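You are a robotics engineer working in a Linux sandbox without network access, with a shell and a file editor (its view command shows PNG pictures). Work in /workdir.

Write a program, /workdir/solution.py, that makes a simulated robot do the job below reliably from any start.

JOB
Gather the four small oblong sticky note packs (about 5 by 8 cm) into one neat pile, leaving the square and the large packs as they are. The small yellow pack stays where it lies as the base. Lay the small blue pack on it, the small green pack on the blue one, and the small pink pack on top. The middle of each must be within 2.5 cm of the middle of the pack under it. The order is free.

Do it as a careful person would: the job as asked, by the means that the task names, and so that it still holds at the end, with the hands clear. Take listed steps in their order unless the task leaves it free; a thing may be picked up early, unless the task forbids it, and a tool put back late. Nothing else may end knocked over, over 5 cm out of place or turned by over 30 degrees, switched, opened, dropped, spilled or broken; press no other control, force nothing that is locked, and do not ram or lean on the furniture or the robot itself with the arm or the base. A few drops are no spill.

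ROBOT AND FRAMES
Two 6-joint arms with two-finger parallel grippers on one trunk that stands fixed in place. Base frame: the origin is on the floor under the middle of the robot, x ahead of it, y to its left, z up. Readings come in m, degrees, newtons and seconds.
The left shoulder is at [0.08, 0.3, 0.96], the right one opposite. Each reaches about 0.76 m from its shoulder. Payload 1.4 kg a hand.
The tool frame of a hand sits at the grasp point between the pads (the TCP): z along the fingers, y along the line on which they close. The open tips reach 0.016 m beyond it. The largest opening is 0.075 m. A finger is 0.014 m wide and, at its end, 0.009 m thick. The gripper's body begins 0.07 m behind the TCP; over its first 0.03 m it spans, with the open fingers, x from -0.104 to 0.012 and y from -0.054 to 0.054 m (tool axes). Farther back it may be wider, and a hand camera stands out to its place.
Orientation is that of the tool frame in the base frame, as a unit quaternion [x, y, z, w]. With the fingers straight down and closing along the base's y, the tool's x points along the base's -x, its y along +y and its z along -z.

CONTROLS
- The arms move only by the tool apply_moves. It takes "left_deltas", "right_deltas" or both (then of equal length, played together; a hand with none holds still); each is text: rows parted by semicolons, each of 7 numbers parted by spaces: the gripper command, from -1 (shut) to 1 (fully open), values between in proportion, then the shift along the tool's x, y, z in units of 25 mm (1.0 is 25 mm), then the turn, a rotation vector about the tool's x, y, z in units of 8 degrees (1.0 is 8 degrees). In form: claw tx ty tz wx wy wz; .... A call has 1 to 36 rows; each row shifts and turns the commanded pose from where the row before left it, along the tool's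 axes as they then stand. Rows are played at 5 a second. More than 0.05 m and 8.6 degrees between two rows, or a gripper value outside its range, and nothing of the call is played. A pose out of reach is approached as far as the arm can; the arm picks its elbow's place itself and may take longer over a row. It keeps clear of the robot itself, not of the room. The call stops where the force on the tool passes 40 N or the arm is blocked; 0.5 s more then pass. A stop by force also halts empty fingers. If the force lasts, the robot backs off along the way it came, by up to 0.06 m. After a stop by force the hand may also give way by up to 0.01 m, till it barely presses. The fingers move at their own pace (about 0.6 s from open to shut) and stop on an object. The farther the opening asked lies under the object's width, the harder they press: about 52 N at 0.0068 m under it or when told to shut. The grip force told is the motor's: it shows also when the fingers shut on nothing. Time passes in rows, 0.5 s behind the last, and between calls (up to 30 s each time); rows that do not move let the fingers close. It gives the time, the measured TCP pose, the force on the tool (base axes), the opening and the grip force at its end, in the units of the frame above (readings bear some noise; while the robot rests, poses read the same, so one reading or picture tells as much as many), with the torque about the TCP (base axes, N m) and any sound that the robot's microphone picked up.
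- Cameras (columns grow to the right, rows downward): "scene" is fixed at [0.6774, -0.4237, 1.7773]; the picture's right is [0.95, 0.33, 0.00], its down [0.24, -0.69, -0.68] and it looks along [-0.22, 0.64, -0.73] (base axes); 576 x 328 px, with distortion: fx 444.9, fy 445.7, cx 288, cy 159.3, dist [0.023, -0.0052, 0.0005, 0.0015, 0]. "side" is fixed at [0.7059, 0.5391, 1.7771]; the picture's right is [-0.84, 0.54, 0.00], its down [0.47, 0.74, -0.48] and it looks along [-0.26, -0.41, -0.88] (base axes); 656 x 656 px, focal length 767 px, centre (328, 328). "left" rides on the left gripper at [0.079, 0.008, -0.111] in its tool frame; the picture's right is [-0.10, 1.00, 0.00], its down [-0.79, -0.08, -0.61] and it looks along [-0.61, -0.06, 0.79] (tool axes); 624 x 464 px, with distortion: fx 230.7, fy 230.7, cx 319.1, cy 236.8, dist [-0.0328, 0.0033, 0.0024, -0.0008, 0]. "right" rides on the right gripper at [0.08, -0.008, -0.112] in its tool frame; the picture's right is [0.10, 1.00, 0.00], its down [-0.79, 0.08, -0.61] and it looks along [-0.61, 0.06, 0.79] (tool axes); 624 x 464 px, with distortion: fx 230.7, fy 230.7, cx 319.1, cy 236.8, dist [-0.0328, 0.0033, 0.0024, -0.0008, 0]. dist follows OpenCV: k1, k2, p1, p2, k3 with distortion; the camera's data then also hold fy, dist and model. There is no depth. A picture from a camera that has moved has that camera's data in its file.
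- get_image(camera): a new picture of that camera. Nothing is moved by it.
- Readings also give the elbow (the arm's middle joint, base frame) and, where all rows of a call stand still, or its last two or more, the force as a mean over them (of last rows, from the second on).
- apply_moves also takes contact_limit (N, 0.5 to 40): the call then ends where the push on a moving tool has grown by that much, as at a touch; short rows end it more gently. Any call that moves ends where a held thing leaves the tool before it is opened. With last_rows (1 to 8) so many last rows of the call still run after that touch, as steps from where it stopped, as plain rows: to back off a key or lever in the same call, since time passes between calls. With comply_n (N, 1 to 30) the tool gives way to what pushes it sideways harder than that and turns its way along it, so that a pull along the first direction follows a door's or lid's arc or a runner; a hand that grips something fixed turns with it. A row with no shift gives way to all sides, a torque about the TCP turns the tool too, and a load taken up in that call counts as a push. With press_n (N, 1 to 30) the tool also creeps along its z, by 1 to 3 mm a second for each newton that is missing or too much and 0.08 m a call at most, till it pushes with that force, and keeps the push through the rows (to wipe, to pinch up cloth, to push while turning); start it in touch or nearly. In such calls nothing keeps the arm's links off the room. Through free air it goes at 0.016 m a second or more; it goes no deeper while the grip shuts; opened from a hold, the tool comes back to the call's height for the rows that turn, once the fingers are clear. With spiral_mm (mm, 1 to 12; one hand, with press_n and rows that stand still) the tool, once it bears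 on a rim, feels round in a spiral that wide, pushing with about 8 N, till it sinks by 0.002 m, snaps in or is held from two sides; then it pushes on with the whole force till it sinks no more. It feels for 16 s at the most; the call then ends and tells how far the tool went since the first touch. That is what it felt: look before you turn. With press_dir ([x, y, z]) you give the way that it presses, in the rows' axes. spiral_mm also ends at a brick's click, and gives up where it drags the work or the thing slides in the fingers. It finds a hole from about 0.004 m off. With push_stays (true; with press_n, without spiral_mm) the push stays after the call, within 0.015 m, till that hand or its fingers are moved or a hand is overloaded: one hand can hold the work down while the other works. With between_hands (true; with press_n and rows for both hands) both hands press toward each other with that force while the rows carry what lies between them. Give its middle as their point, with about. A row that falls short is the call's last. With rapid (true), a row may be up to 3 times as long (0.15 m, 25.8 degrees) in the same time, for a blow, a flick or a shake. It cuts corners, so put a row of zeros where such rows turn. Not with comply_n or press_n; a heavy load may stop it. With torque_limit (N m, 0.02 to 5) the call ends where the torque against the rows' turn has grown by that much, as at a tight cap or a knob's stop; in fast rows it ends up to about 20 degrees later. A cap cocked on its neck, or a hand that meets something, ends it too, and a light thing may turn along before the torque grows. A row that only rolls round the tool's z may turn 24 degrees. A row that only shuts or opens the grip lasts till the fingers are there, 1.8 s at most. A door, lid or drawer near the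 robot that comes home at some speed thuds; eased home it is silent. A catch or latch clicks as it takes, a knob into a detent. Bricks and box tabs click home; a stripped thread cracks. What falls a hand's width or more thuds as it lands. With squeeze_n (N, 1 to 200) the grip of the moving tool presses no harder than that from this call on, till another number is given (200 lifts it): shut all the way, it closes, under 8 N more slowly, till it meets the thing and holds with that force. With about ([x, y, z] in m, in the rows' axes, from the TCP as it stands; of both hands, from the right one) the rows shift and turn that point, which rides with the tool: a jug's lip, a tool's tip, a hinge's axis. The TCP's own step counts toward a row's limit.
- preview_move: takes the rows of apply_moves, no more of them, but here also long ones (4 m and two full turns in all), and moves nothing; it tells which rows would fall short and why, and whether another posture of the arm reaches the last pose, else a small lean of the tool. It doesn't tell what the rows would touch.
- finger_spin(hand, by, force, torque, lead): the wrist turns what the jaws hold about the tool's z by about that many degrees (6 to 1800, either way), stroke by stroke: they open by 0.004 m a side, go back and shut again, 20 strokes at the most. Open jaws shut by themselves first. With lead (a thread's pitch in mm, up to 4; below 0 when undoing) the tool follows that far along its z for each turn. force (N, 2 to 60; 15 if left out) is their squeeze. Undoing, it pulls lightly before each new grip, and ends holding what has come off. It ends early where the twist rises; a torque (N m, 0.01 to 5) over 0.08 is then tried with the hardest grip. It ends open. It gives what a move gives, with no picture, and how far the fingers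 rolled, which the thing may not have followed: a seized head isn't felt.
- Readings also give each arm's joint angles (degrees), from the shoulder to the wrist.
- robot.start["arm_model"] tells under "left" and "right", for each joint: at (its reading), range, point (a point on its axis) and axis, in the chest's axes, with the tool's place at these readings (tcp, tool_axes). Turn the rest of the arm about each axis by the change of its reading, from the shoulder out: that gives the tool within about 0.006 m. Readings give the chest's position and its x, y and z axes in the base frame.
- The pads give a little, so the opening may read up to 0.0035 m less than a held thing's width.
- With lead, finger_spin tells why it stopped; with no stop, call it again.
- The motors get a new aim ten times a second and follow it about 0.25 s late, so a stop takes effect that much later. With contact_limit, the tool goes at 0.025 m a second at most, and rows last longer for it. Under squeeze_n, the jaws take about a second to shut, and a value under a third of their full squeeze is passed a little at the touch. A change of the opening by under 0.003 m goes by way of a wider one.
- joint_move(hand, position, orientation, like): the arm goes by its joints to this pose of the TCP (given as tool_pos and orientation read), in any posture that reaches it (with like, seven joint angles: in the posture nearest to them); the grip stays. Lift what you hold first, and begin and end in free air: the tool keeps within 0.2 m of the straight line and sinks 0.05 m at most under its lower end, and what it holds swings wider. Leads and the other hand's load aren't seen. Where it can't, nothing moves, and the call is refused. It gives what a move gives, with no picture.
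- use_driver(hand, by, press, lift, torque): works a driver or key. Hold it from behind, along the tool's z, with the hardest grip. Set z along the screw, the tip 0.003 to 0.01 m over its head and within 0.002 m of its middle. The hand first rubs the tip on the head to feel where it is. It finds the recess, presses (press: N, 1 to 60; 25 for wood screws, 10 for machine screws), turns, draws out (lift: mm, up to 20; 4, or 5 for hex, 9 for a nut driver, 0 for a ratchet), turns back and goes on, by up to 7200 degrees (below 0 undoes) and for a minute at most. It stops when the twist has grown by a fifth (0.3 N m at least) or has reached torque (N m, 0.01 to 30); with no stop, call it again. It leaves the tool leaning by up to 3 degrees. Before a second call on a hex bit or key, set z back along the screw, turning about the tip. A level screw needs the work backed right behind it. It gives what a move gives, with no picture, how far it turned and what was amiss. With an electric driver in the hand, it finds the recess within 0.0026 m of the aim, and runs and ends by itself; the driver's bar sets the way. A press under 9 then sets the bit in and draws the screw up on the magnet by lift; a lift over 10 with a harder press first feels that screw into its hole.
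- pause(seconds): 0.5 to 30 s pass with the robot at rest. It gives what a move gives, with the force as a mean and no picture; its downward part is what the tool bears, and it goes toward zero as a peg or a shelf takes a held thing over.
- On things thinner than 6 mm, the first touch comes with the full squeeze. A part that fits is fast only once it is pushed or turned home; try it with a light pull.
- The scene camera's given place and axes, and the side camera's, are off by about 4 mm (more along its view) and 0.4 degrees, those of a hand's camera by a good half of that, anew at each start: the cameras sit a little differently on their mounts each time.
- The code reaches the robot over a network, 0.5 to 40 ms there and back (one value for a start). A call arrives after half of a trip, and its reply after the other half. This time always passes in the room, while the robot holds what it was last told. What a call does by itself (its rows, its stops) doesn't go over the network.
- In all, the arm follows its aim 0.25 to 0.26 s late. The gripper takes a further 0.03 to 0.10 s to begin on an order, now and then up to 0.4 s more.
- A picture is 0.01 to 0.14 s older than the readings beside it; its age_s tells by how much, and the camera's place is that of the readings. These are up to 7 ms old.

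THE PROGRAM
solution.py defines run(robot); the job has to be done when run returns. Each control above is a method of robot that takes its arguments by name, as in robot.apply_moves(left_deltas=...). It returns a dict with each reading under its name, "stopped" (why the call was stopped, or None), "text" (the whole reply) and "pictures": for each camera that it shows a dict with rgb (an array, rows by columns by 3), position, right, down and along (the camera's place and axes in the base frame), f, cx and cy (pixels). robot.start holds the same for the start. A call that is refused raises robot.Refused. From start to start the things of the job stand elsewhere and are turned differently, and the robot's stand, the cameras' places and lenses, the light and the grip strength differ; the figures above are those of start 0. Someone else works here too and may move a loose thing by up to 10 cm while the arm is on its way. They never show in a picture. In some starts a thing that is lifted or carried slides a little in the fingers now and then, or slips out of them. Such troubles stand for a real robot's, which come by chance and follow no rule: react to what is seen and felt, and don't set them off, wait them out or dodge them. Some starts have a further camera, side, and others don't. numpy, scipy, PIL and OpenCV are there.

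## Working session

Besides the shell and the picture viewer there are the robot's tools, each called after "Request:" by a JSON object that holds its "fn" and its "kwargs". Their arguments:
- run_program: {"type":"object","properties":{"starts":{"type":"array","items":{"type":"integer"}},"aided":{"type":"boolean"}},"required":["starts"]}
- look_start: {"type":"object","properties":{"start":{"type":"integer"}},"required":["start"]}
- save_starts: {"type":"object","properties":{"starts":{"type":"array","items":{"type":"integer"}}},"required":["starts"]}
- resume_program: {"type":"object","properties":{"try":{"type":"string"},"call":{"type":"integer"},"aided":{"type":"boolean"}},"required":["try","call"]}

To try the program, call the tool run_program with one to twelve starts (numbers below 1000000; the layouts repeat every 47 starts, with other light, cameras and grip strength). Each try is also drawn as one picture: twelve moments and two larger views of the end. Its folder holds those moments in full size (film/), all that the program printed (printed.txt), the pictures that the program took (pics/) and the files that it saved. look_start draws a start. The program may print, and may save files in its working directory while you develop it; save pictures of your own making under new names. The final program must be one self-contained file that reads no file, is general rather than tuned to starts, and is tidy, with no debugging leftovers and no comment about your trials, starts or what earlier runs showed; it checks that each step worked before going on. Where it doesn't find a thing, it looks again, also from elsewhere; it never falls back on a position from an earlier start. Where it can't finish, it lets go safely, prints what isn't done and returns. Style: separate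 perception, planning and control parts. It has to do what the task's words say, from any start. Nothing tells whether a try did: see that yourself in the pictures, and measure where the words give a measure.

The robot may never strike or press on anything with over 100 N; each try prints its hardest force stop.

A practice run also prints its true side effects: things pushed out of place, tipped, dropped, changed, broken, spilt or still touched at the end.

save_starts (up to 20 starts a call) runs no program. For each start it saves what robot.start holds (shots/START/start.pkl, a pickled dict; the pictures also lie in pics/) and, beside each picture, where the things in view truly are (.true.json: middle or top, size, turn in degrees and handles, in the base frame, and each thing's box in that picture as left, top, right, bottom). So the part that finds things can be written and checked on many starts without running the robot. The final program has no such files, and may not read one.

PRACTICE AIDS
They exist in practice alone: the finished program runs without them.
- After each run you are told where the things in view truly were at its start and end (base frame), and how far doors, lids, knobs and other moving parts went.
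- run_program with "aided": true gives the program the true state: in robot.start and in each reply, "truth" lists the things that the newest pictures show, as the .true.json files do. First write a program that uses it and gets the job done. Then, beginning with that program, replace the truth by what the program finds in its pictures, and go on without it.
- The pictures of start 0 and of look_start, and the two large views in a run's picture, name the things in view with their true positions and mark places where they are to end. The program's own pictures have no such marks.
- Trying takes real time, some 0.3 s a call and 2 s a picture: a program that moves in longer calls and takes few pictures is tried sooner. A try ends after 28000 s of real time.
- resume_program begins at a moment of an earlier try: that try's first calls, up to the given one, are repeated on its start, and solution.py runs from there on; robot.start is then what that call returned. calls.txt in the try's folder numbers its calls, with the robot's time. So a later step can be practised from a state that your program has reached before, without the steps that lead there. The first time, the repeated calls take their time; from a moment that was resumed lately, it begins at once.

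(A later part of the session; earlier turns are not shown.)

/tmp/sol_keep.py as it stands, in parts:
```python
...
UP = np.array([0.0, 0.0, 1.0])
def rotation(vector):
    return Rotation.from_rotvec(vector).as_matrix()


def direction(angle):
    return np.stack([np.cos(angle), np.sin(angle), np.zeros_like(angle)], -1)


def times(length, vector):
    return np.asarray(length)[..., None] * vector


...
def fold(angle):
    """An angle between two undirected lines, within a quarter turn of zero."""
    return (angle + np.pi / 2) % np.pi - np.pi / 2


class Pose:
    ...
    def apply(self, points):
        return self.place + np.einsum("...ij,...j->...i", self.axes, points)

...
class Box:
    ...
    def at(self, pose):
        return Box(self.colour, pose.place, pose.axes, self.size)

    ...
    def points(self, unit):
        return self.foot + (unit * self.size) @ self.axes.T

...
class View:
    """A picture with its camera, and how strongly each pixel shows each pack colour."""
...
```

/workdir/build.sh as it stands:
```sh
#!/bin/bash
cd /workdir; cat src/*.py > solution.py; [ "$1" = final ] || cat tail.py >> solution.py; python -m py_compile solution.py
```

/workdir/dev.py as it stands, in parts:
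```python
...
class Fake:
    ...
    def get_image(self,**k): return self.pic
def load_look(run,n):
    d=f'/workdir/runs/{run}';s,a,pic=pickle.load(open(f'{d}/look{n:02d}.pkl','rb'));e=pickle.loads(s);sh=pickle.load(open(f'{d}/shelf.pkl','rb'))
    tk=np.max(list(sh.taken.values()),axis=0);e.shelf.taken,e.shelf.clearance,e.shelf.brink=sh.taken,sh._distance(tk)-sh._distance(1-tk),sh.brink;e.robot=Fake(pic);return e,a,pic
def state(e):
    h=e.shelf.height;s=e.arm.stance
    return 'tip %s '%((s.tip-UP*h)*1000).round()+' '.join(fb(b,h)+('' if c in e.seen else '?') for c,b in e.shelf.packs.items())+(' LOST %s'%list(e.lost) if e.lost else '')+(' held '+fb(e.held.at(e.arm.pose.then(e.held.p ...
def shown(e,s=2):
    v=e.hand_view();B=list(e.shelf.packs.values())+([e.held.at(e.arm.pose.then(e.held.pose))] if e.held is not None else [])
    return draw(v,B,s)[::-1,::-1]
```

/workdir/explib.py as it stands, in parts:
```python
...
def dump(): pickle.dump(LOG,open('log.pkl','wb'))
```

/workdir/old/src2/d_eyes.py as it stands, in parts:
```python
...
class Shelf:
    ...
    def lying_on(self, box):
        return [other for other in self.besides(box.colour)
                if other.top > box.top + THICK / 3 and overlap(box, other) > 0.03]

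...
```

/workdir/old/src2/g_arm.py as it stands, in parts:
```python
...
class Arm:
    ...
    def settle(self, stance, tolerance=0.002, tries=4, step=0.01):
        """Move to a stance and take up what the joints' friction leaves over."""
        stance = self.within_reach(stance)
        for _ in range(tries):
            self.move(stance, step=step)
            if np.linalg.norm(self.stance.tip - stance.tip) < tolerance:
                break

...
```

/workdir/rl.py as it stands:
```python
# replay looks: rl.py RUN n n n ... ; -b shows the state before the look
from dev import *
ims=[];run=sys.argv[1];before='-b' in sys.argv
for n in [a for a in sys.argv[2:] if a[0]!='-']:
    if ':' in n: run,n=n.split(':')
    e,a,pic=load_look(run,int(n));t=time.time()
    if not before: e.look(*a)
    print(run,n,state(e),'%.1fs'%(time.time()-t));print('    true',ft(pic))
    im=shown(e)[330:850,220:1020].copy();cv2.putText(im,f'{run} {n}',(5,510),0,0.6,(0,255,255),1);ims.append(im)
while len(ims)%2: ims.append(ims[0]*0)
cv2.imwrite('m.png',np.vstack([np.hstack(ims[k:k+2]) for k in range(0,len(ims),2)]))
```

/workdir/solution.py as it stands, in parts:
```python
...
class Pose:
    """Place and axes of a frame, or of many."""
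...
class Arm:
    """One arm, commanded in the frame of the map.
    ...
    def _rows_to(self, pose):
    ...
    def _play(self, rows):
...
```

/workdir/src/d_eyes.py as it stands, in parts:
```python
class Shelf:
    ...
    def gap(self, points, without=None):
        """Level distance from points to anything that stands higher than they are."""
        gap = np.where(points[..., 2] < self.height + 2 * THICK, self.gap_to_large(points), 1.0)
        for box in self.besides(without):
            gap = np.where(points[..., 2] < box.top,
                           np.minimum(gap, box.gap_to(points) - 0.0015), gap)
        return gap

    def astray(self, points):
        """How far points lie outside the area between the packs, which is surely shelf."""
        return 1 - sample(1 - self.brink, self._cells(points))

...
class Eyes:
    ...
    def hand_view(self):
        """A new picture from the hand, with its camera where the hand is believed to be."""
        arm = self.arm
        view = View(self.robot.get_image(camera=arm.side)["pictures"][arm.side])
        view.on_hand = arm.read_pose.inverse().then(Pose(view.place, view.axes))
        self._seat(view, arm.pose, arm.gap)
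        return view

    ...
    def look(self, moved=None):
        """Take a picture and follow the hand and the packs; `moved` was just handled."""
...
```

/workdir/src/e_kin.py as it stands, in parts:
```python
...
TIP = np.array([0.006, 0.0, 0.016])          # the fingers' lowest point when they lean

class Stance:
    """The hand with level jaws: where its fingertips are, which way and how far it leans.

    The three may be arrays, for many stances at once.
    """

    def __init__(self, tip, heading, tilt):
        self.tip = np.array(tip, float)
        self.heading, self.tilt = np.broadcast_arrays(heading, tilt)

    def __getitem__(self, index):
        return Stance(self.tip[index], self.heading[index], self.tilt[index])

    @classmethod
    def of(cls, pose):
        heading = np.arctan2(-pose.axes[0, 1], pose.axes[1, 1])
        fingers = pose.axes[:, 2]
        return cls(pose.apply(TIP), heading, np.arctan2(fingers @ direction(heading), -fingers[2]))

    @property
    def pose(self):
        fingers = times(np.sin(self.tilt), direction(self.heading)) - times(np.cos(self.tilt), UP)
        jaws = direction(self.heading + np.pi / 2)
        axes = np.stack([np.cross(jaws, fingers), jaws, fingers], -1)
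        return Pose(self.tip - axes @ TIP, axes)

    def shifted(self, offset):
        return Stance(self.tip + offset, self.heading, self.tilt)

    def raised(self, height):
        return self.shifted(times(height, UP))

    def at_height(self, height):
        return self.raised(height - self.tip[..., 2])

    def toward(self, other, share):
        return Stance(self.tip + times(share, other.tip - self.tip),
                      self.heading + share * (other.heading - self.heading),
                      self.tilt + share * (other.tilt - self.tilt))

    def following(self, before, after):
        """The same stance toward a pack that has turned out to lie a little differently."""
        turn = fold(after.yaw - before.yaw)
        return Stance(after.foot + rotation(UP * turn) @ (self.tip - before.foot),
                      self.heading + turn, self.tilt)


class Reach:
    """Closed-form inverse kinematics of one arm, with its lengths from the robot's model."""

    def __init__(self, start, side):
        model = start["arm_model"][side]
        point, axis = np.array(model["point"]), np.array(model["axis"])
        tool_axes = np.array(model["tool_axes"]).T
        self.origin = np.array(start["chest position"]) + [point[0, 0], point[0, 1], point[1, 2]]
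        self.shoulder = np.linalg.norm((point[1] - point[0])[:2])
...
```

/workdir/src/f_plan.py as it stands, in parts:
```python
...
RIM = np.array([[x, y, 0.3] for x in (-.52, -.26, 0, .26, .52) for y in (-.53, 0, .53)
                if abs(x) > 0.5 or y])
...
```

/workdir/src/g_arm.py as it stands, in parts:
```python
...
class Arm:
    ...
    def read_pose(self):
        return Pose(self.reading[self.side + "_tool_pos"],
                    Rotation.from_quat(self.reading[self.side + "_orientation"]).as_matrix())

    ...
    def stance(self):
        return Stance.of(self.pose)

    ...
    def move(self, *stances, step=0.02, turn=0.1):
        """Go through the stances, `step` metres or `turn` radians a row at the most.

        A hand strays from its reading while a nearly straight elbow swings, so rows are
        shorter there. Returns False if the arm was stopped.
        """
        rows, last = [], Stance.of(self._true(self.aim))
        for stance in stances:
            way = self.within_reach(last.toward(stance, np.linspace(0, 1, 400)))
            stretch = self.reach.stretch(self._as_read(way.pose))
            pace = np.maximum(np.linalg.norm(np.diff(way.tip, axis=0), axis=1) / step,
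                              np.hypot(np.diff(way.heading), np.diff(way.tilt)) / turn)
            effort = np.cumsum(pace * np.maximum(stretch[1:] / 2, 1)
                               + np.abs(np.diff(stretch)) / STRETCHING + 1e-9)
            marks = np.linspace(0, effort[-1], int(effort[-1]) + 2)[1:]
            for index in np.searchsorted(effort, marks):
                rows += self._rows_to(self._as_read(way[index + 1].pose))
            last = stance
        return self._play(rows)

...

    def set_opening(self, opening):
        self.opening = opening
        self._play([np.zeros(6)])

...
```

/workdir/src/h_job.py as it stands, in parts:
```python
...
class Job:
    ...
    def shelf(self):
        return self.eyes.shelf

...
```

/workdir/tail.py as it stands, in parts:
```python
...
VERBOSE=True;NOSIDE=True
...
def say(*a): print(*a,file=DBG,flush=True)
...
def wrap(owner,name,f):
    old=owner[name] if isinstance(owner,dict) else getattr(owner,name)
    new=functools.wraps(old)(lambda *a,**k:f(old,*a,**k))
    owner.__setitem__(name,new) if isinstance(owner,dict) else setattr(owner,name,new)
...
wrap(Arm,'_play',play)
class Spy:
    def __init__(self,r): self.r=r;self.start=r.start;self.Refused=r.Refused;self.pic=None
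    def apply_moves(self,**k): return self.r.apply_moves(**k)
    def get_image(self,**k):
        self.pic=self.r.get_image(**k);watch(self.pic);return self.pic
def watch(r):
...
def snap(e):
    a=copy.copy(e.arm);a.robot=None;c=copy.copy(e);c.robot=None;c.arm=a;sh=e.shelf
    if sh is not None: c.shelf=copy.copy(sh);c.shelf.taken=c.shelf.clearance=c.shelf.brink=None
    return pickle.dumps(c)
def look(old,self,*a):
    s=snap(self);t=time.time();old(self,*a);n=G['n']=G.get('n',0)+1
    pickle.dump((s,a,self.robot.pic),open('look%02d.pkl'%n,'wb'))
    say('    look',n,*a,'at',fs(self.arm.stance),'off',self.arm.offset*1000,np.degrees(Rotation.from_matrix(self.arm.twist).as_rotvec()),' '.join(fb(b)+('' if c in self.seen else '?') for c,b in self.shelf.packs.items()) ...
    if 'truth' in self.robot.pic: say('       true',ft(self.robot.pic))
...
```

```bash
cd /workdir && grep -n -A14 'look 4 ' runs/023_start11/dbg.txt | cut -c1-230; python rl.py 023_start11 4 5 6 024_start36:14
```

```text
35:    look 4 at (514 87 41.4 h-85 t43) off [-5.   9.9  6.2] [-1.2 -2.   2.2] y[599 342 -0 y-82 l0]? g[518 85 -0 y-90 l0] p[498 345 -0 y90 l0]? b[601 351 10 y-26 l0]?   1.8s
36-       true b[599 341 10 y-26 l0] y[593 333 0 y-82 l0] g[517 78 0 y-90 l0] p[494 335 0 y-90 l0]
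37-        . 2 (520 85 39.8 h-85 t45) aim-read [ -1.7  -0.7 -12.7] F [-5.1  1.  -1.6]
38-    look 5 at (507 88 19.8 h-86 t43) off [-16.7  12.8 -13.6] [0.4 1.3 2.1] y[599 342 -0 y-82 l0]? g[518 85 -0 y-90 l0] p[498 345 -0 y90 l0]? b[601 351 10 y-26 l0]?   1.8s
39-       true b[599 341 10 y-26 l0] y[593 333 0 y-82 l0] g[517 78 0 y-90 l0] p[494 335 0 y-90 l0]
40-        . 14 (518 85 34.8 h-86 t44) aim-read [ 0.2 -0.9 -7.8] F [-5.4  1.7 -1.1]
41-    look 6 at (531 80 58.2 h-86 t46) off [-4.4  7.8  9.5] [-1.6 -2.2  1.8] y[599 342 -0 y-82 l0]? g[518 85 -0 y-90 l0] p[498 345 -0 y90 l0]? b[601 351 10 y-26 l0]?   1.7s
42-       true b[599 341 10 y-26 l0] y[593 333 0 y-82 l0] g[517 78 0 y-90 l0] p[494 335 0 y-90 l0]
43-        . 27 (517 85 26.8 h-86 t44) aim-read [ 0.8 -0.6  0.2] F [ 7.8 -0.5  1.1]
44-        . 6 (516 85 13.2 h-86 t44) aim-read [ 1.2 -0.9 -0.7] F [ 3.8 -0.8  1.3]
45-        . 1 (517 85 8.9 h-86 t44) aim-read [ 1.6 -1.4 -1.4] F [ 6.2 -1.8  0.7]
46-        . 1 (518 85 6.2 h-86 t44) aim-read [ 0.8 -1.3 -3.7] F [10.1 -0.7  2.2]
47-        . 1 (518 84 1.5 h-86 t44) aim-read [ 0.3 -0.5 -3.9] F [5.7 0.  1.6]
48-     lower (518 85 1.5 h-86 t44) at (518 84 1.5 h-86 t44) gap 75.1 sl 24 t76
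49-        . 1 (518 84 1.2 h-86 t44) aim-read [ 0.6 -0.8 -3.7] F [ 5.5 -0.3  1.8]
023_start11 4 tip [514.  87.  41.] y[599 342 -0 y-82 l0]? g[518 85 -0 y-90 l0] p[498 345 -0 y90 l0]? b[601 351 10 y-26 l0]? 0.2s
    true b[599 341 10 y-26 l0] y[593 333 0 y-82 l0] g[517 78 0 y-90 l0] p[494 335 0 y-90 l0]
023_start11 5 tip [507.  88.  20.] y[599 342 -0 y-82 l0]? g[518 85 -0 y-90 l0] p[498 345 -0 y90 l0]? b[601 351 10 y-26 l0]? 0.2s
    true b[599 341 10 y-26 l0] y[593 333 0 y-82 l0] g[517 78 0 y-90 l0] p[494 335 0 y-90 l0]
023_start11 6 tip [531.  80.  58.] y[599 342 -0 y-82 l0]? g[518 85 -0 y-90 l0] p[498 345 -0 y90 l0]? b[601 351 10 y-26 l0]? 0.2s
    true b[599 341 10 y-26 l0] y[593 333 0 y-82 l0] g[517 78 0 y-90 l0] p[494 335 0 y-90 l0]
024_start36 14 tip [670. 310.  46.] y[690 331 0 y79 l0] p[581 355 0 y-18 l0] b[693 331 10 y21 l0] held g[693 317 44 y15 l1] 0.8s
    true b[698 318 10 y19 l0] y[690 320 0 y78 l0] g[700 304 45 y13 l1] p[586 341 0 y-20 l0]
```

View /workdir/m.png

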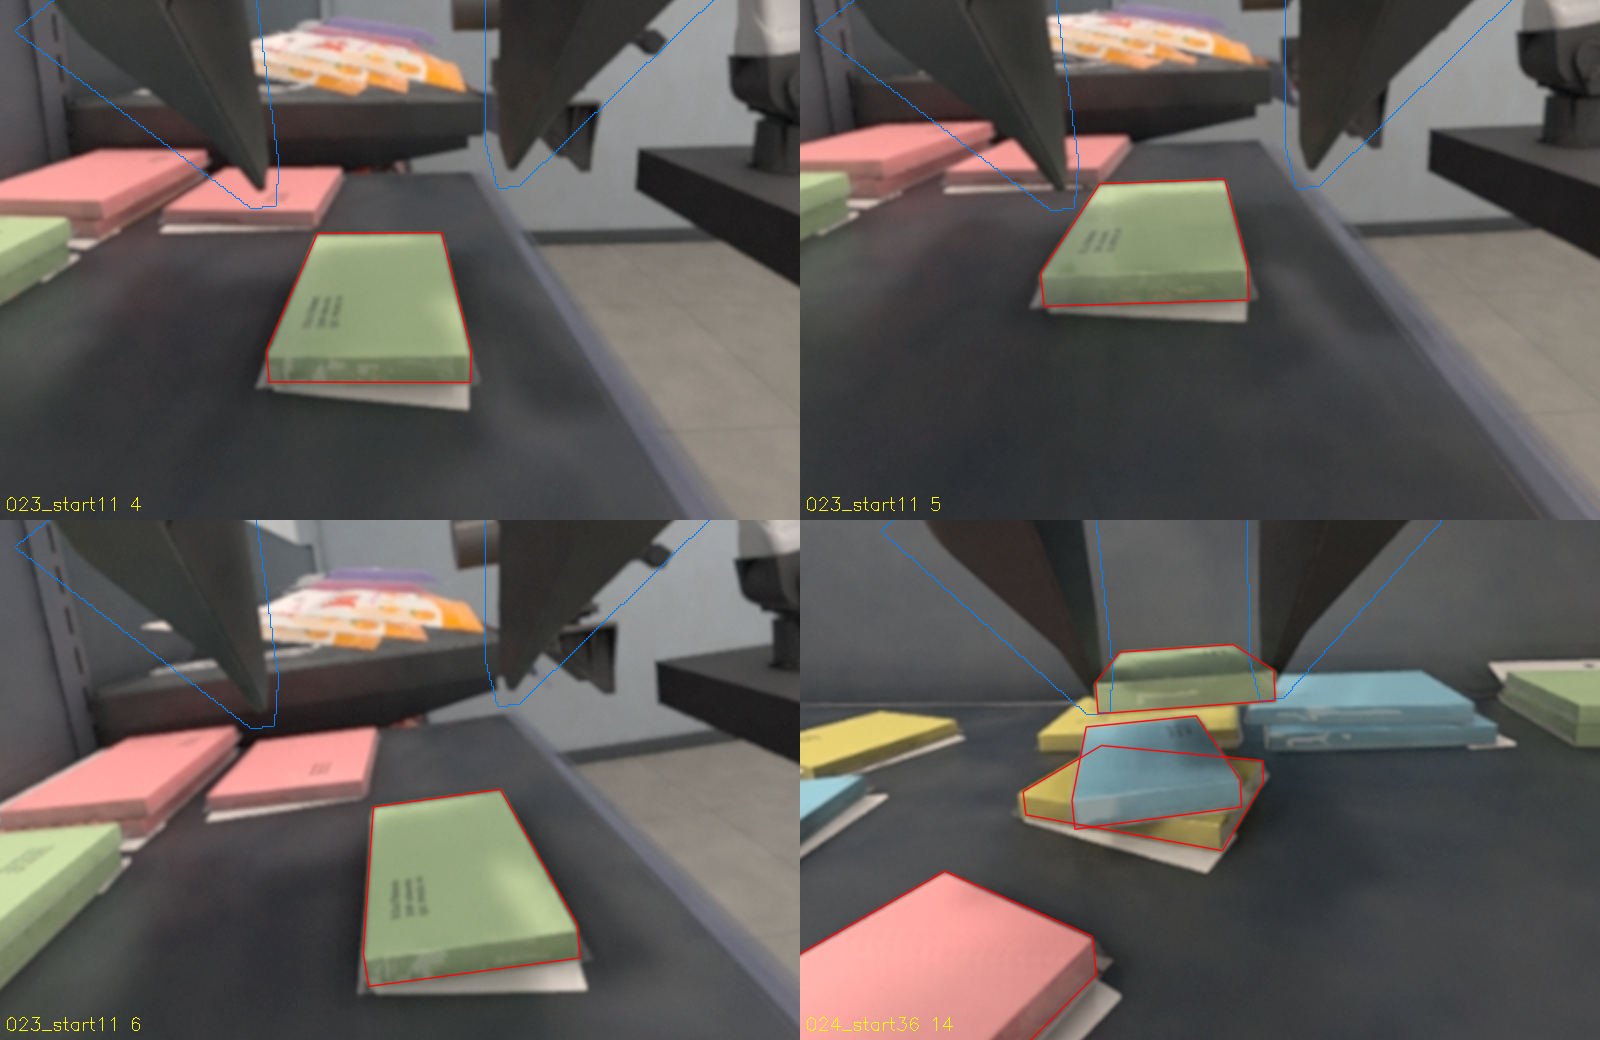

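```bash
cd /workdir && python - <<'E'
from dev import *
e3,_,_=load_look('023_start11',4);e4,_,pic=load_look('023_start11',5)
pickle.dump(dict(a3=(e3.arm.aim.place,e3.arm.aim.axes),a4=(e4.arm.aim.place,e4.arm.aim.axes)),open('x.pkl','wb'))
print(e3.arm.reading['time_s'],e4.arm.reading['time_s'],e3.arm.reading['left_joint angles'],e4.arm.reading['left_joint angles'])
E
grep -n get_image runs/023_start11/calls.txt | head -9
cat src/*.py > solution.py && cat >> solution.py <<'E'

import pickle,time
np.set_printoptions(suppress=True,precision=1,linewidth=200)
def run(robot):
    st=pickle.load(open('/workdir/shots/11/start.pkl','rb'));x=pickle.load(open('/workdir/x.pkl','rb'))
    class R:
        start={**st,**robot.start}
        apply_moves=robot.apply_moves
    arm=Arm(R,'left');arm.aim=Pose(*x['a3']);out=[]
    def trace(tag):
        for k in range(12):
            out.append((tag,arm.reading,robot.get_image(camera='left')));time.sleep(0.15)
    for k in range(2):
        arm._play(arm._rows_to(Pose(*x['a4'])));trace('to');print(arm.reading['left_joint angles'])
        arm._play(arm._rows_to(Pose(*x['a3'])));trace('back');print(arm.reading['left_joint angles'])
    pickle.dump(out,open('tr.pkl','wb'))
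E
```

```text
60.4 61.6 [16.5, 55.7, 0.0, 26.1, 85.9, 49.5, -63.9] [16.4, 47.7, 0.0, 42.1, 73.6, 49.5, -64.8]
3:3 6.4 s get_image
5:5 8.2 s get_image
7:7 10.4 s get_image
9:9 24.0 s get_image
11:11 25.6 s get_image
21:21 48.2 s get_image
24:24 60.4 s get_image
26:26 61.6 s get_image
28:28 65.3 s get_image
```

Request:
{"fn": "resume_program", "kwargs": {"try": "023_start11", "call": 24, "aided": true}}

```text
start 11: the program ran to its end; ended at 72 s after 52 calls; force stops 0; side effects: none; picture: runs/028_start11/film.png
truly, at the start (base frame, m): small sticky note pack middle [0.537, 0.183, 0.925], turned -126.0 degrees; small sticky note pack middle [0.592, 0.332, 0.925], turned -82.0 degrees; small sticky note pack middle [0.517, 0.078, 0.925], turned -90.0 degrees; small sticky note pack middle [0.494, 0.335, 0.925], turned -90.0 degrees; bottle cap middle [0.495, 0.315, 0.826], turned -87.0 degrees; bottle cap middle [0.495, 0.251, 0.826], turned -91.0 degrees; bottle cap middle [0.495, 0.188, 0.826], turned -89.0 degrees; face mask pouch middle [0.536, -0.238, 1.003], turned -94.0 degrees; face mask pouch middle [0.543, -0.346, 1.001], turned -98.0 degrees; rice wine bottle middle [0.495, 0.315, 0.731], turned -87.0 degrees; bottle cap middle [0.495, 0.124, 0.826], turned -94.0 degrees; rice wine bottle middle [0.495, 0.251, 0.731], turned -91.0 degrees; bottle cap middle [0.547, 0.208, 0.826], turned -90.0 degrees; rice wine bottle middle [0.495, 0.188, 0.731], turned -89.0 degrees; bottle cap middle [0.547, 0.143, 0.826], turned -86.0 degrees; face mask pouch middle [0.587, -0.221, 0.998], turned -92.0 degrees
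truly, at the end (base frame, m): small sticky note pack middle [0.586, 0.314, 0.935], turned 153.0 degrees; small sticky note pack middle [0.592, 0.333, 0.925], turned -82.0 degrees; small sticky note pack middle [0.517, 0.078, 0.925], turned -90.0 degrees; small sticky note pack middle [0.494, 0.335, 0.925], turned -90.0 degrees; bottle cap middle [0.495, 0.061, 0.826], turned -85.0 degrees; bottle cap middle [0.547, 0.079, 0.826], turned -90.0 degrees; square sticky note pack middle [0.585, -0.031, 0.925], turned -93.0 degrees; bottle cap middle [0.495, 0.124, 0.826], turned -94.0 degrees; bottle cap middle [0.547, 0.143, 0.826], turned -86.0 degrees; bottle cap middle [0.547, 0.014, 0.826], turned -86.0 degrees; bottle cap middle [0.495, -0.003, 0.826], turned -90.0 degrees; bottle cap middle [0.495, 0.188, 0.826], turned -89.0 degrees; large sticky note pack middle [0.694, 0.089, 0.936], turned -94.0 degrees; large sticky note pack middle [0.686, 0.088, 0.925], turned -93.0 degrees; bottle cap middle [0.547, 0.208, 0.826], turned -90.0 degrees; bottle cap middle [0.547, -0.05, 0.826], turned -93.0 degrees
[16.2, 48.5, 0.0, 41.8, 74.3, 49.2, -65.4]
[16.2, 56.7, 0.0, 25.6, 86.9, 48.9, -65.2]
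[16.2, 49.3, 0.0, 39.9, 75.2, 49.0, -65.7]
[16.3, 55.6, 0.0, 27.4, 85.4, 48.9, -64.9]
```

```bash
cd /workdir && ./build.sh && cat > q.py <<'E'
from dev import *
out=pickle.load(open('runs/028_start11/tr.pkl','rb'))
e,_,_=load_look('023_start11',5)
for k,(tag,r,p) in enumerate(out):
    e.arm.reading=r;e.robot=Fake(p);e.look()
    q=p['pictures']['left'];v=e.hand_view()
    print(tag,k%12,'read cam',np.array(q['position'])*1000,'true-read cam',(v.place-q['position'])*1000,np.degrees(Rotation.from_matrix(v.axes@View(q).axes.T).as_rotvec()),e.seen)
E
python q.py
```

```text
to 0 read cam [526.  219.6 997.4] true-read cam [-19.5   8.5 -10.7] [0.2 0.9 2. ] {'green'}
to 1 read cam [523.9 220.3 994.6] true-read cam [-17.2   7.7  -5.6] [-0.   0.1  2.1] {'green'}
to 2 read cam [523.9 220.3 994.8] true-read cam [-14.1   7.3  -1.5] [-0.4 -0.3  2.2] {'green'}
to 3 read cam [523.9 220.3 994.8] true-read cam [-11.4   6.    2.9] [-1.  -2.   2.1] {'green'}
to 4 read cam [525.2 220.  996.7] true-read cam [-9.9  6.4  3.8] [-1.5 -2.   2. ] {'green'}
to 5 read cam [525.2 220.  996.7] true-read cam [-10.2   6.    4.2] [-1.3 -2.2  2. ] {'green'}
to 6 read cam [525.2 220.  996.7] true-read cam [-10.5   5.6   4.5] [-1.2 -2.4  2. ] {'green'}
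to 7 read cam [525.2 220.  996.7] true-read cam [-10.2   6.2   4.3] [-1.3 -1.9  2.2] {'green'}
to 8 read cam [525.1 219.8 996.8] true-read cam [-10.3   6.1   4.3] [-1.3 -2.4  2. ] {'green'}
to 9 read cam [525.  219.7 996.9] true-read cam [-10.2   6.2   4.2] [-1.3 -2.3  2.1] {'green'}
to 10 read cam [525.1 219.8 996.7] true-read cam [-10.4   6.2   4.3] [-1.3 -2.3  2.1] {'green'}
to 11 read cam [525.1 219.8 996.7] true-read cam [-10.1   6.1   4.5] [-1.2 -2.2  2. ] {'green'}
back 0 read cam [ 522.3  219.9 1000.2] true-read cam [-2.4  4.2 17. ] [-2.5 -5.1  2.1] {'green'}
back 1 read cam [523.  219.7 993. ] true-read cam [-1.7  4.  21.8] [-2.8 -6.3  1.9] {'green'}
back 2 read cam [523.9 219.6 995.2] true-read cam [-2.7  4.  18.1] [-2.6 -5.9  1.9] {'green'}
back 3 read cam [525.3 219.1 997.2] true-read cam [-5.1  4.6 14.8] [-2.3 -5.3  1.9] {'green'}
back 4 read cam [525.3 219.  996.8] true-read cam [-7.7  5.2 10.1] [-1.9 -4.2  2. ] {'green'}
back 5 read cam [525.4 219.  996.9] true-read cam [-9.8  6.3  5.6] [-1.5 -2.7  2. ] {'green'}
back 6 read cam [524.9 219.1 995.6] true-read cam [-12.3   6.7   2.4] [-1.1 -2.1  2. ] {'green'}
back 7 read cam [524.7 219.1 995.3] true-read cam [-12.9   7.3   1.7] [-1.  -2.3  1.9] {'green'}
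back 8 read cam [524.8 219.1 995.3] true-read cam [-12.8   7.7   1.2] [-1.2 -2.1  2. ] {'green'}
back 9 read cam [524.8 219.1 995.3] true-read cam [-13.    7.3   1.6] [-1.1 -2.1  2.1] {'green'}
back 10 read cam [524.8 219.1 995.3] true-read cam [-13.1   6.8   2.1] [-0.9 -2.3  2. ] {'green'}
back 11 read cam [524.8 219.1 995.3] true-read cam [-13.6   6.6   1.9] [-0.9 -2.5  2.1] {'green'}
to 0 read cam [ 528.7  218.4 1000.1] true-read cam [-22.5   9.1 -11.4] [-0.1  0.2  2.1] {'green'}
to 1 read cam [ 526.2  219.4 1004.7] true-read cam [-22.6   9.3 -15.7] [0.2 1.4 2.1] {'green'}
to 2 read cam [526.9 218.9 998.3] true-read cam [-21.1   9.  -11.1] [0.1 1.  2.1] {'green'}
to 3 read cam [525.8 219.2 997.3] true-read cam [-18.8   8.1  -7.5] [-0.   0.   2.1] {'green'}
to 4 read cam [526.  219.1 997.6] true-read cam [-15.4   7.3  -2.8] [-0.6 -1.   2.1] {'green'}
to 5 read cam [526.  219.1 997.6] true-read cam [-12.    6.5   2. ] [-1.1 -1.8  2.1] {'green'}
to 6 read cam [527.2 218.8 999.4] true-read cam [-10.3   6.4   3.7] [-1.4 -1.8  2.1] {'green'}
to 7 read cam [527.3 218.8 999.4] true-read cam [-10.1   6.4   3.7] [-1.4 -1.6  2.1] {'green'}
to 8 read cam [527.3 218.8 999.4] true-read cam [-10.3   6.4   3.8] [-1.4 -1.8  2.1] {'green'}
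to 9 read cam [527.3 218.8 999.4] true-read cam [-10.1   6.4   3.5] [-1.5 -1.7  2.1] {'green'}
to 10 read cam [527.3 218.8 999.4] true-read cam [-10.    6.4   3.8] [-1.4 -1.7  2.1] {'green'}
to 11 read cam [527.3 218.8 999.4] true-read cam [-10.1   6.2   3.9] [-1.4 -1.9  2. ] {'green'}
back 0 read cam [ 523.1  218.7 1000.6] true-read cam [-4.5  5.4 15.5] [-2.5 -4.8  2.2] {'green'}
back 1 read cam [523.6 219.2 997.5] true-read cam [-4.4  4.5 15.6] [-2.3 -5.1  2. ] {'green'}
back 2 read cam [524.8 218.8 997.9] true-read cam [-6.6  5.5 10.7] [-2.1 -4.2  2. ] {'green'}
back 3 read cam [524.9 218.7 998. ] true-read cam [-8.4  6.2  6.8] [-1.7 -3.   2. ] {'green'}
back 4 read cam [524.4 218.9 997.2] true-read cam [-11.2   6.7   3.1] [-1.2 -2.3  2.1] {'green'}
back 5 read cam [524.1 219.  996.3] true-read cam [-11.4   7.    2.2] [-1.1 -1.7  2.1] {'green'}
back 6 read cam [524.1 219.  996.3] true-read cam [-12.3   6.4   2.5] [-1.  -2.5  2. ] {'green'}
back 7 read cam [524.1 219.  996.3] true-read cam [-12.5   6.2   2.4] [-1.  -2.8  1.9] {'green'}
back 8 read cam [524.1 219.  996.3] true-read cam [-12.4   6.4   2.4] [-1.  -2.4  2.1] {'green'}
back 9 read cam [524.1 219.  996.3] true-read cam [-11.8   7.2   2.1] [-1.2 -1.8  2.2] {'green'}
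back 10 read cam [524.1 219.  996.4] true-read cam [-11.9   6.9   2.2] [-1.1 -1.8  2.2] {'green'}
back 11 read cam [524.1 219.  996.4] true-read cam [-12.4   6.4   2.1] [-1.1 -2.5  2. ] {'green'}
```

```bash
cd /workdir && python - <<'E'
p='src/e_kin.py';s=open(p).read()
a=s.index('class Stance:');b=s.index('class Reach:')
s=s[:a]+'''class Stance:
    """The hand: where its fingertips are, which way and how far it leans, how its jaws bank.

    These may be arrays, for many stances at once.
    """

    def __init__(self, tip, heading, tilt, bank=0.0):
        self.tip = np.array(tip, float)
        self.angles = np.broadcast_arrays(heading, tilt, bank)
        self.heading, self.tilt, self.bank = self.angles

    def __getitem__(self, index):
        return Stance(self.tip[index], *[angle[index] for angle in self.angles])

    @classmethod
    def of(cls, pose):
        _, jaws, fingers = pose.axes.T
        heading = np.arctan2(-jaws[0], jaws[1])
        ahead = direction(heading)
        tilt = np.arctan2(fingers @ ahead, fingers @ np.cross(jaws, ahead))
        return cls(pose.apply(TIP), heading, tilt, np.arcsin(jaws[2]))

    @property
    def pose(self):
        ahead, left = direction(self.heading), direction(self.heading + np.pi / 2)
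        jaws = times(np.cos(self.bank), left) + times(np.sin(self.bank), UP)
        fingers = times(np.sin(self.tilt), ahead) + times(np.cos(self.tilt), np.cross(jaws, ahead))
        axes = np.stack([np.cross(jaws, fingers), jaws, fingers], -1)
        return Pose(self.tip - axes @ TIP, axes)

    def shifted(self, offset):
        return Stance(self.tip + offset, *self.angles)

    def raised(self, height):
        return self.shifted(times(height, UP))

    def at_height(self, height):
        return self.raised(height - self.tip[..., 2])

    def toward(self, other, share):
        return Stance(self.tip + times(share, other.tip - self.tip),
                      *[own + share * (its - own) for own, its in zip(self.angles, other.angles)])

    def following(self, before, after):
        """The same stance toward a pack that has turned out to lie a little differently."""
        turn = fold(after.yaw - before.yaw)
        return Stance(after.foot + rotation(UP * turn) @ (self.tip - before.foot),
                      self.heading + turn, self.tilt)


'''+s[b:]
open(p,'w').write(s)
p='src/g_arm.py';s=open(p).read()
s=s.replace("np.hypot(np.diff(way.heading), np.diff(way.tilt)) / turn)","np.linalg.norm(np.diff(way.angles), axis=0) / turn)")
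s=s.replace('''    def set_opening(self, opening):''','''    def settle(self):
        """Wait until the soft joints have come to rest."""
        for _ in range(4):
            before = self.read_pose.place
            self.reading = self.robot.pause(seconds=0.6)
            if np.linalg.norm(self.read_pose.place - before) < 0.001:
                break

    def set_opening(self, opening):''')
open(p,'w').write(s)
p='src/d_eyes.py';s=open(p).read()
s=s.replace('''        arm = self.arm
        view = View(self.robot.get_image''','''        arm = self.arm
        arm.settle()
        view = View(self.robot.get_image''')
open(p,'w').write(s)
p='tail.py';s=open(p).read()
s=s.replace("    def get_image(self,**k):\n","    def pause(self,**k): return self.r.pause(**k)\n    def get_image(self,**k):\n")
s=s.replace("    s=snap(self);t=time.time();old(self,*a)","    t=time.time();self.arm.settle();s=snap(self);G['skip']=1;old(self,*a)")
s=s.replace("class Spy:","""def settle(old,self):
    if G.pop('skip',0): return
    p,t=self.read_pose.place,self.reading['time_s'];old(self)
    if VERBOSE: say('        ~ %.1fs'%(self.reading['time_s']-t),(self.read_pose.place-p)*1000)
wrap(Arm,'settle',settle)
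class Spy:""")
open(p,'w').write(s)
p='dev.py';s=open(p).read()
s=s.replace("NAMES=","Arm.settle=lambda self:None\nNAMES=",1)
open(p,'w').write(s)
E
cat > st.py <<'E'
# stress test of the localisation: st.py c|m PREFIX...   c: wrong belief of the hand, m: a pack was moved
from dev import *
import re,multiprocessing as mp
def cases(prefixes):
    return [(d[5:],int(m[1])) for p in prefixes for d in sorted(glob.glob(f'runs/{p}_*')) for l in open(d+'/dbg.txt') for m in [re.match(r'    look (\d+)',l)] if m]
def disturb(e,case,kind):
    rng=np.random.default_rng(case[1]+100*int(case[0].split('start')[1]))
    if kind=='c':
        e.arm.offset=e.arm.offset+rng.normal(size=3)*0.009;e.arm.twist=rotation(rng.normal(size=3)*np.radians(2.0))@e.arm.twist
        return 'cam'
    P=e.shelf.packs;free=[c for c in P if not lying_on(P[c],list(P.values())) and c in e.ref_seen and c not in e.a]
    if not free: return None
    c=min(free,key=lambda c:np.linalg.norm(P[c].foot-e.arm.stance.tip)) if rng.random()<0.7 else free[rng.integers(len(free))]
    for k in range(200):
        b=P[c].at(Pose(P[c].foot+rng.uniform(0.015,0.1)*direction(rng.uniform(0,7)),rotation(UP*rng.normal()*0.3)@P[c].axes))
        if P[c].foot[2]>e.shelf.height+0.005 or (e.shelf.gap(b.points(RIM),c).min()>0 and e.shelf.astray(b.foot)<0.02): P[c]=b;return c
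def one(arg):
    kind,case=arg;cv2.setNumThreads(1)
    r,a,pic=load_look(*case);r.look(*a)
    e,a,pic=load_look(*case);e.arm.offset,e.arm.twist=(r.arm.offset,r.arm.twist) if kind=='c' else (e.arm.offset,e.arm.twist);e.ref_seen,e.a=r.seen,a
    c=disturb(e,case,kind)
    if c is None: return None
    t=time.time();e.look(*a);t=time.time()-t
    tip=(e.arm.stance.tip-r.arm.stance.tip)*1000
    rel=[np.linalg.norm((e.shelf.packs[k].foot-r.shelf.packs[k].foot)*1000-tip) for k in e.seen if k in r.shelf.packs]
    return case,c,np.linalg.norm(tip),max(rel,default=0),sorted(set(e.lost)-set(r.lost)),sorted(r.seen-e.seen),t
if __name__=='__main__':
    C=cases(sys.argv[2:])
    with mp.Pool(2) as pool:
        for kind in sys.argv[1]:
            R=[r for r in pool.map(one,[(kind,c) for c in C[::2]]) if r]
            print(kind,len(R),'hand>6mm',sum(r[2]>6 for r in R),'hand>15',sum(r[2]>15 for r in R),'rel>6mm',sum(r[3]>6 for r in R),'lost',sum(bool(r[4]) for r in R),'unseen',sum(bool(r[5]) for r in R),'t %.1f'%np.mean([r[6] for r in R]))
            for r in sorted(R,key=lambda r:-r[2]-3*r[3])[:10]: print('  ',r[0],r[1],'hand %.0f rel %.0f'%r[2:4],r[4],r[5])
            print('   lost/unseen',[(r[0][0][-2:],r[0][1],r[1][0],'L' if r[4] else 'U') for r in R if r[4] or r[5]])
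E
./build.sh; nproc; time OMP_NUM_THREADS=1 python st.py cm 024
```

```text
2
c 92 hand>6mm 4 hand>15 1 rel>6mm 4 lost 0 unseen 3 t 1.1
   ('024_start36', 15) cam hand 5 rel 134 [] []
   ('024_start18', 3) cam hand 15 rel 15 [] ['yellow']
   ('024_start16', 3) cam hand 10 rel 10 [] []
   ('024_start36', 21) cam hand 8 rel 9 [] []
   ('024_start36', 11) cam hand 17 rel 4 [] []
   ('024_start19', 7) cam hand 4 rel 6 [] []
   ('024_start16', 5) cam hand 4 rel 4 [] []
   ('024_start39', 14) cam hand 2 rel 3 [] []
   ('024_start20', 12) cam hand 3 rel 3 [] []
   ('024_start36', 9) cam hand 2 rel 3 [] []
   lost/unseen [('18', 3, 'c', 'U'), ('23', 4, 'c', 'U'), ('25', 4, 'c', 'U')]
m 83 hand>6mm 10 hand>15 3 rel>6mm 7 lost 4 unseen 12 t 1.7
   ('024_start36', 13) green hand 26 rel 25 [] []
   ('024_start39', 18) green hand 12 rel 29 [] ['blue', 'yellow']
   ('024_start25', 8) pink hand 1 rel 20 [] []
   ('024_start16', 5) yellow hand 11 rel 16 [] []
   ('024_start36', 17) pink hand 8 rel 7 [] []
   ('024_start24', 5) green hand 7 rel 7 [] []
   ('024_start16', 11) blue hand 19 rel 2 [] ['pink', 'yellow']
   ('024_start16', 7) yellow hand 6 rel 6 [] ['pink']
   ('024_start24', 7) blue hand 17 rel 2 [] ['yellow']
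   ('024_start16', 9) green hand 5 rel 5 [] []
   lost/unseen [('15', 3, 'y', 'U'), ('16', 7, 'y', 'U'), ('16', 11, 'b', 'U'), ('16', 13, 'p', 'L'), ('20', 8, 'p', 'U'), ('20', 10, 'p', 'U'), ('24', 7, 'b', 'U'), ('24', 13, 'p', 'U'), ('26', 13, 'g', 'L'), ('36', 15, 'b', 'L'), ('39', 14, 'g', 'L'), ('39', 18, 'g', 'U')]
real	3m44.869s
user	6m52.626s
sys	0m8.559s
```

```bash
cd /workdir && cat > sv.py <<'E'
# view stress cases: sv.py kind:RUN:n ...
from st import *
ims=[]
for arg in sys.argv[1:]:
    kind,run,n=arg.split(':');case=(run,int(n))
    r,a,pic=load_look(*case);r.look(*a);e,a,pic=load_look(*case)
    if kind=='c': e.arm.offset,e.arm.twist=r.arm.offset,r.arm.twist
    e.ref_seen,e.a=r.seen,a;c=disturb(e,case,kind);print(arg,a,c,'\n ref',state(r),'\n bef',state(e));ims.append(shown(e)[330:850,220:1020].copy());e.look(*a);print(' aft',state(e));ims.append(shown(e)[330:850,220:1020].copy())
cv2.imwrite('m.png',np.vstack([np.hstack(ims[k:k+2]) for k in range(0,len(ims),2)]))
E
python sv.py c:024_start36:15 m:024_start36:13 m:024_start25:8
```

```text
c:024_start36:15 () cam 
 ref tip [668. 324.  36.] y[690 332 0 y79 l0] p[581 355 0 y-18 l0] b[693 331 10 y21 l0] held g[691 329 34 y13 l2] 
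 bef tip [647. 314.  30.] y[690 331 0 y79 l0] p[581 355 0 y-18 l0] b[693 331 10 y21 l0] held g[671 318 27 y10 l6]
 aft tip [664. 321.  38.] y[691 331 0 y80 l0] p[580 353 0 y-18 l0] b[771 223 20 y-1 l0] held g[687 326 36 y12 l1]
m:024_start36:13 () green 
 ref tip [657. 164.  39.] y[691 336 0 y78 l0] p[581 354 0 y-18 l0]? b[693 331 10 y21 l0] g[672 170 0 y22 l0] 
 bef tip [658. 164.  37.] y[691 336 0 y78 l0] p[581 354 0 y-18 l0]? b[692 330 10 y20 l0] g[645 154 0 y18 l0]
 aft tip [637. 148.  38.] y[691 324 0 y72 l0] p[581 354 0 y-18 l0]? b[692 330 10 y19 l0] g[650 154 0 y17 l0]
m:024_start25:8 ('green',) pink 
 ref tip [538. 353.  69.] y[582 359 0 y73 l0] p[493 388 0 y-90 l0] b[582 359 10 y65 l0] g[582 358 20 y64 l0] 
 bef tip [538. 351.  72.] y[582 359 0 y73 l0] p[509 388 0 y-82 l0] b[581 358 10 y64 l0] g[581 358 20 y63 l0]?
 aft tip [538. 352.  69.] y[582 359 0 y73 l0] p[493 387 0 y-89 l0] b[581 359 10 y65 l0] g[590 376 20 y65 l0]
```

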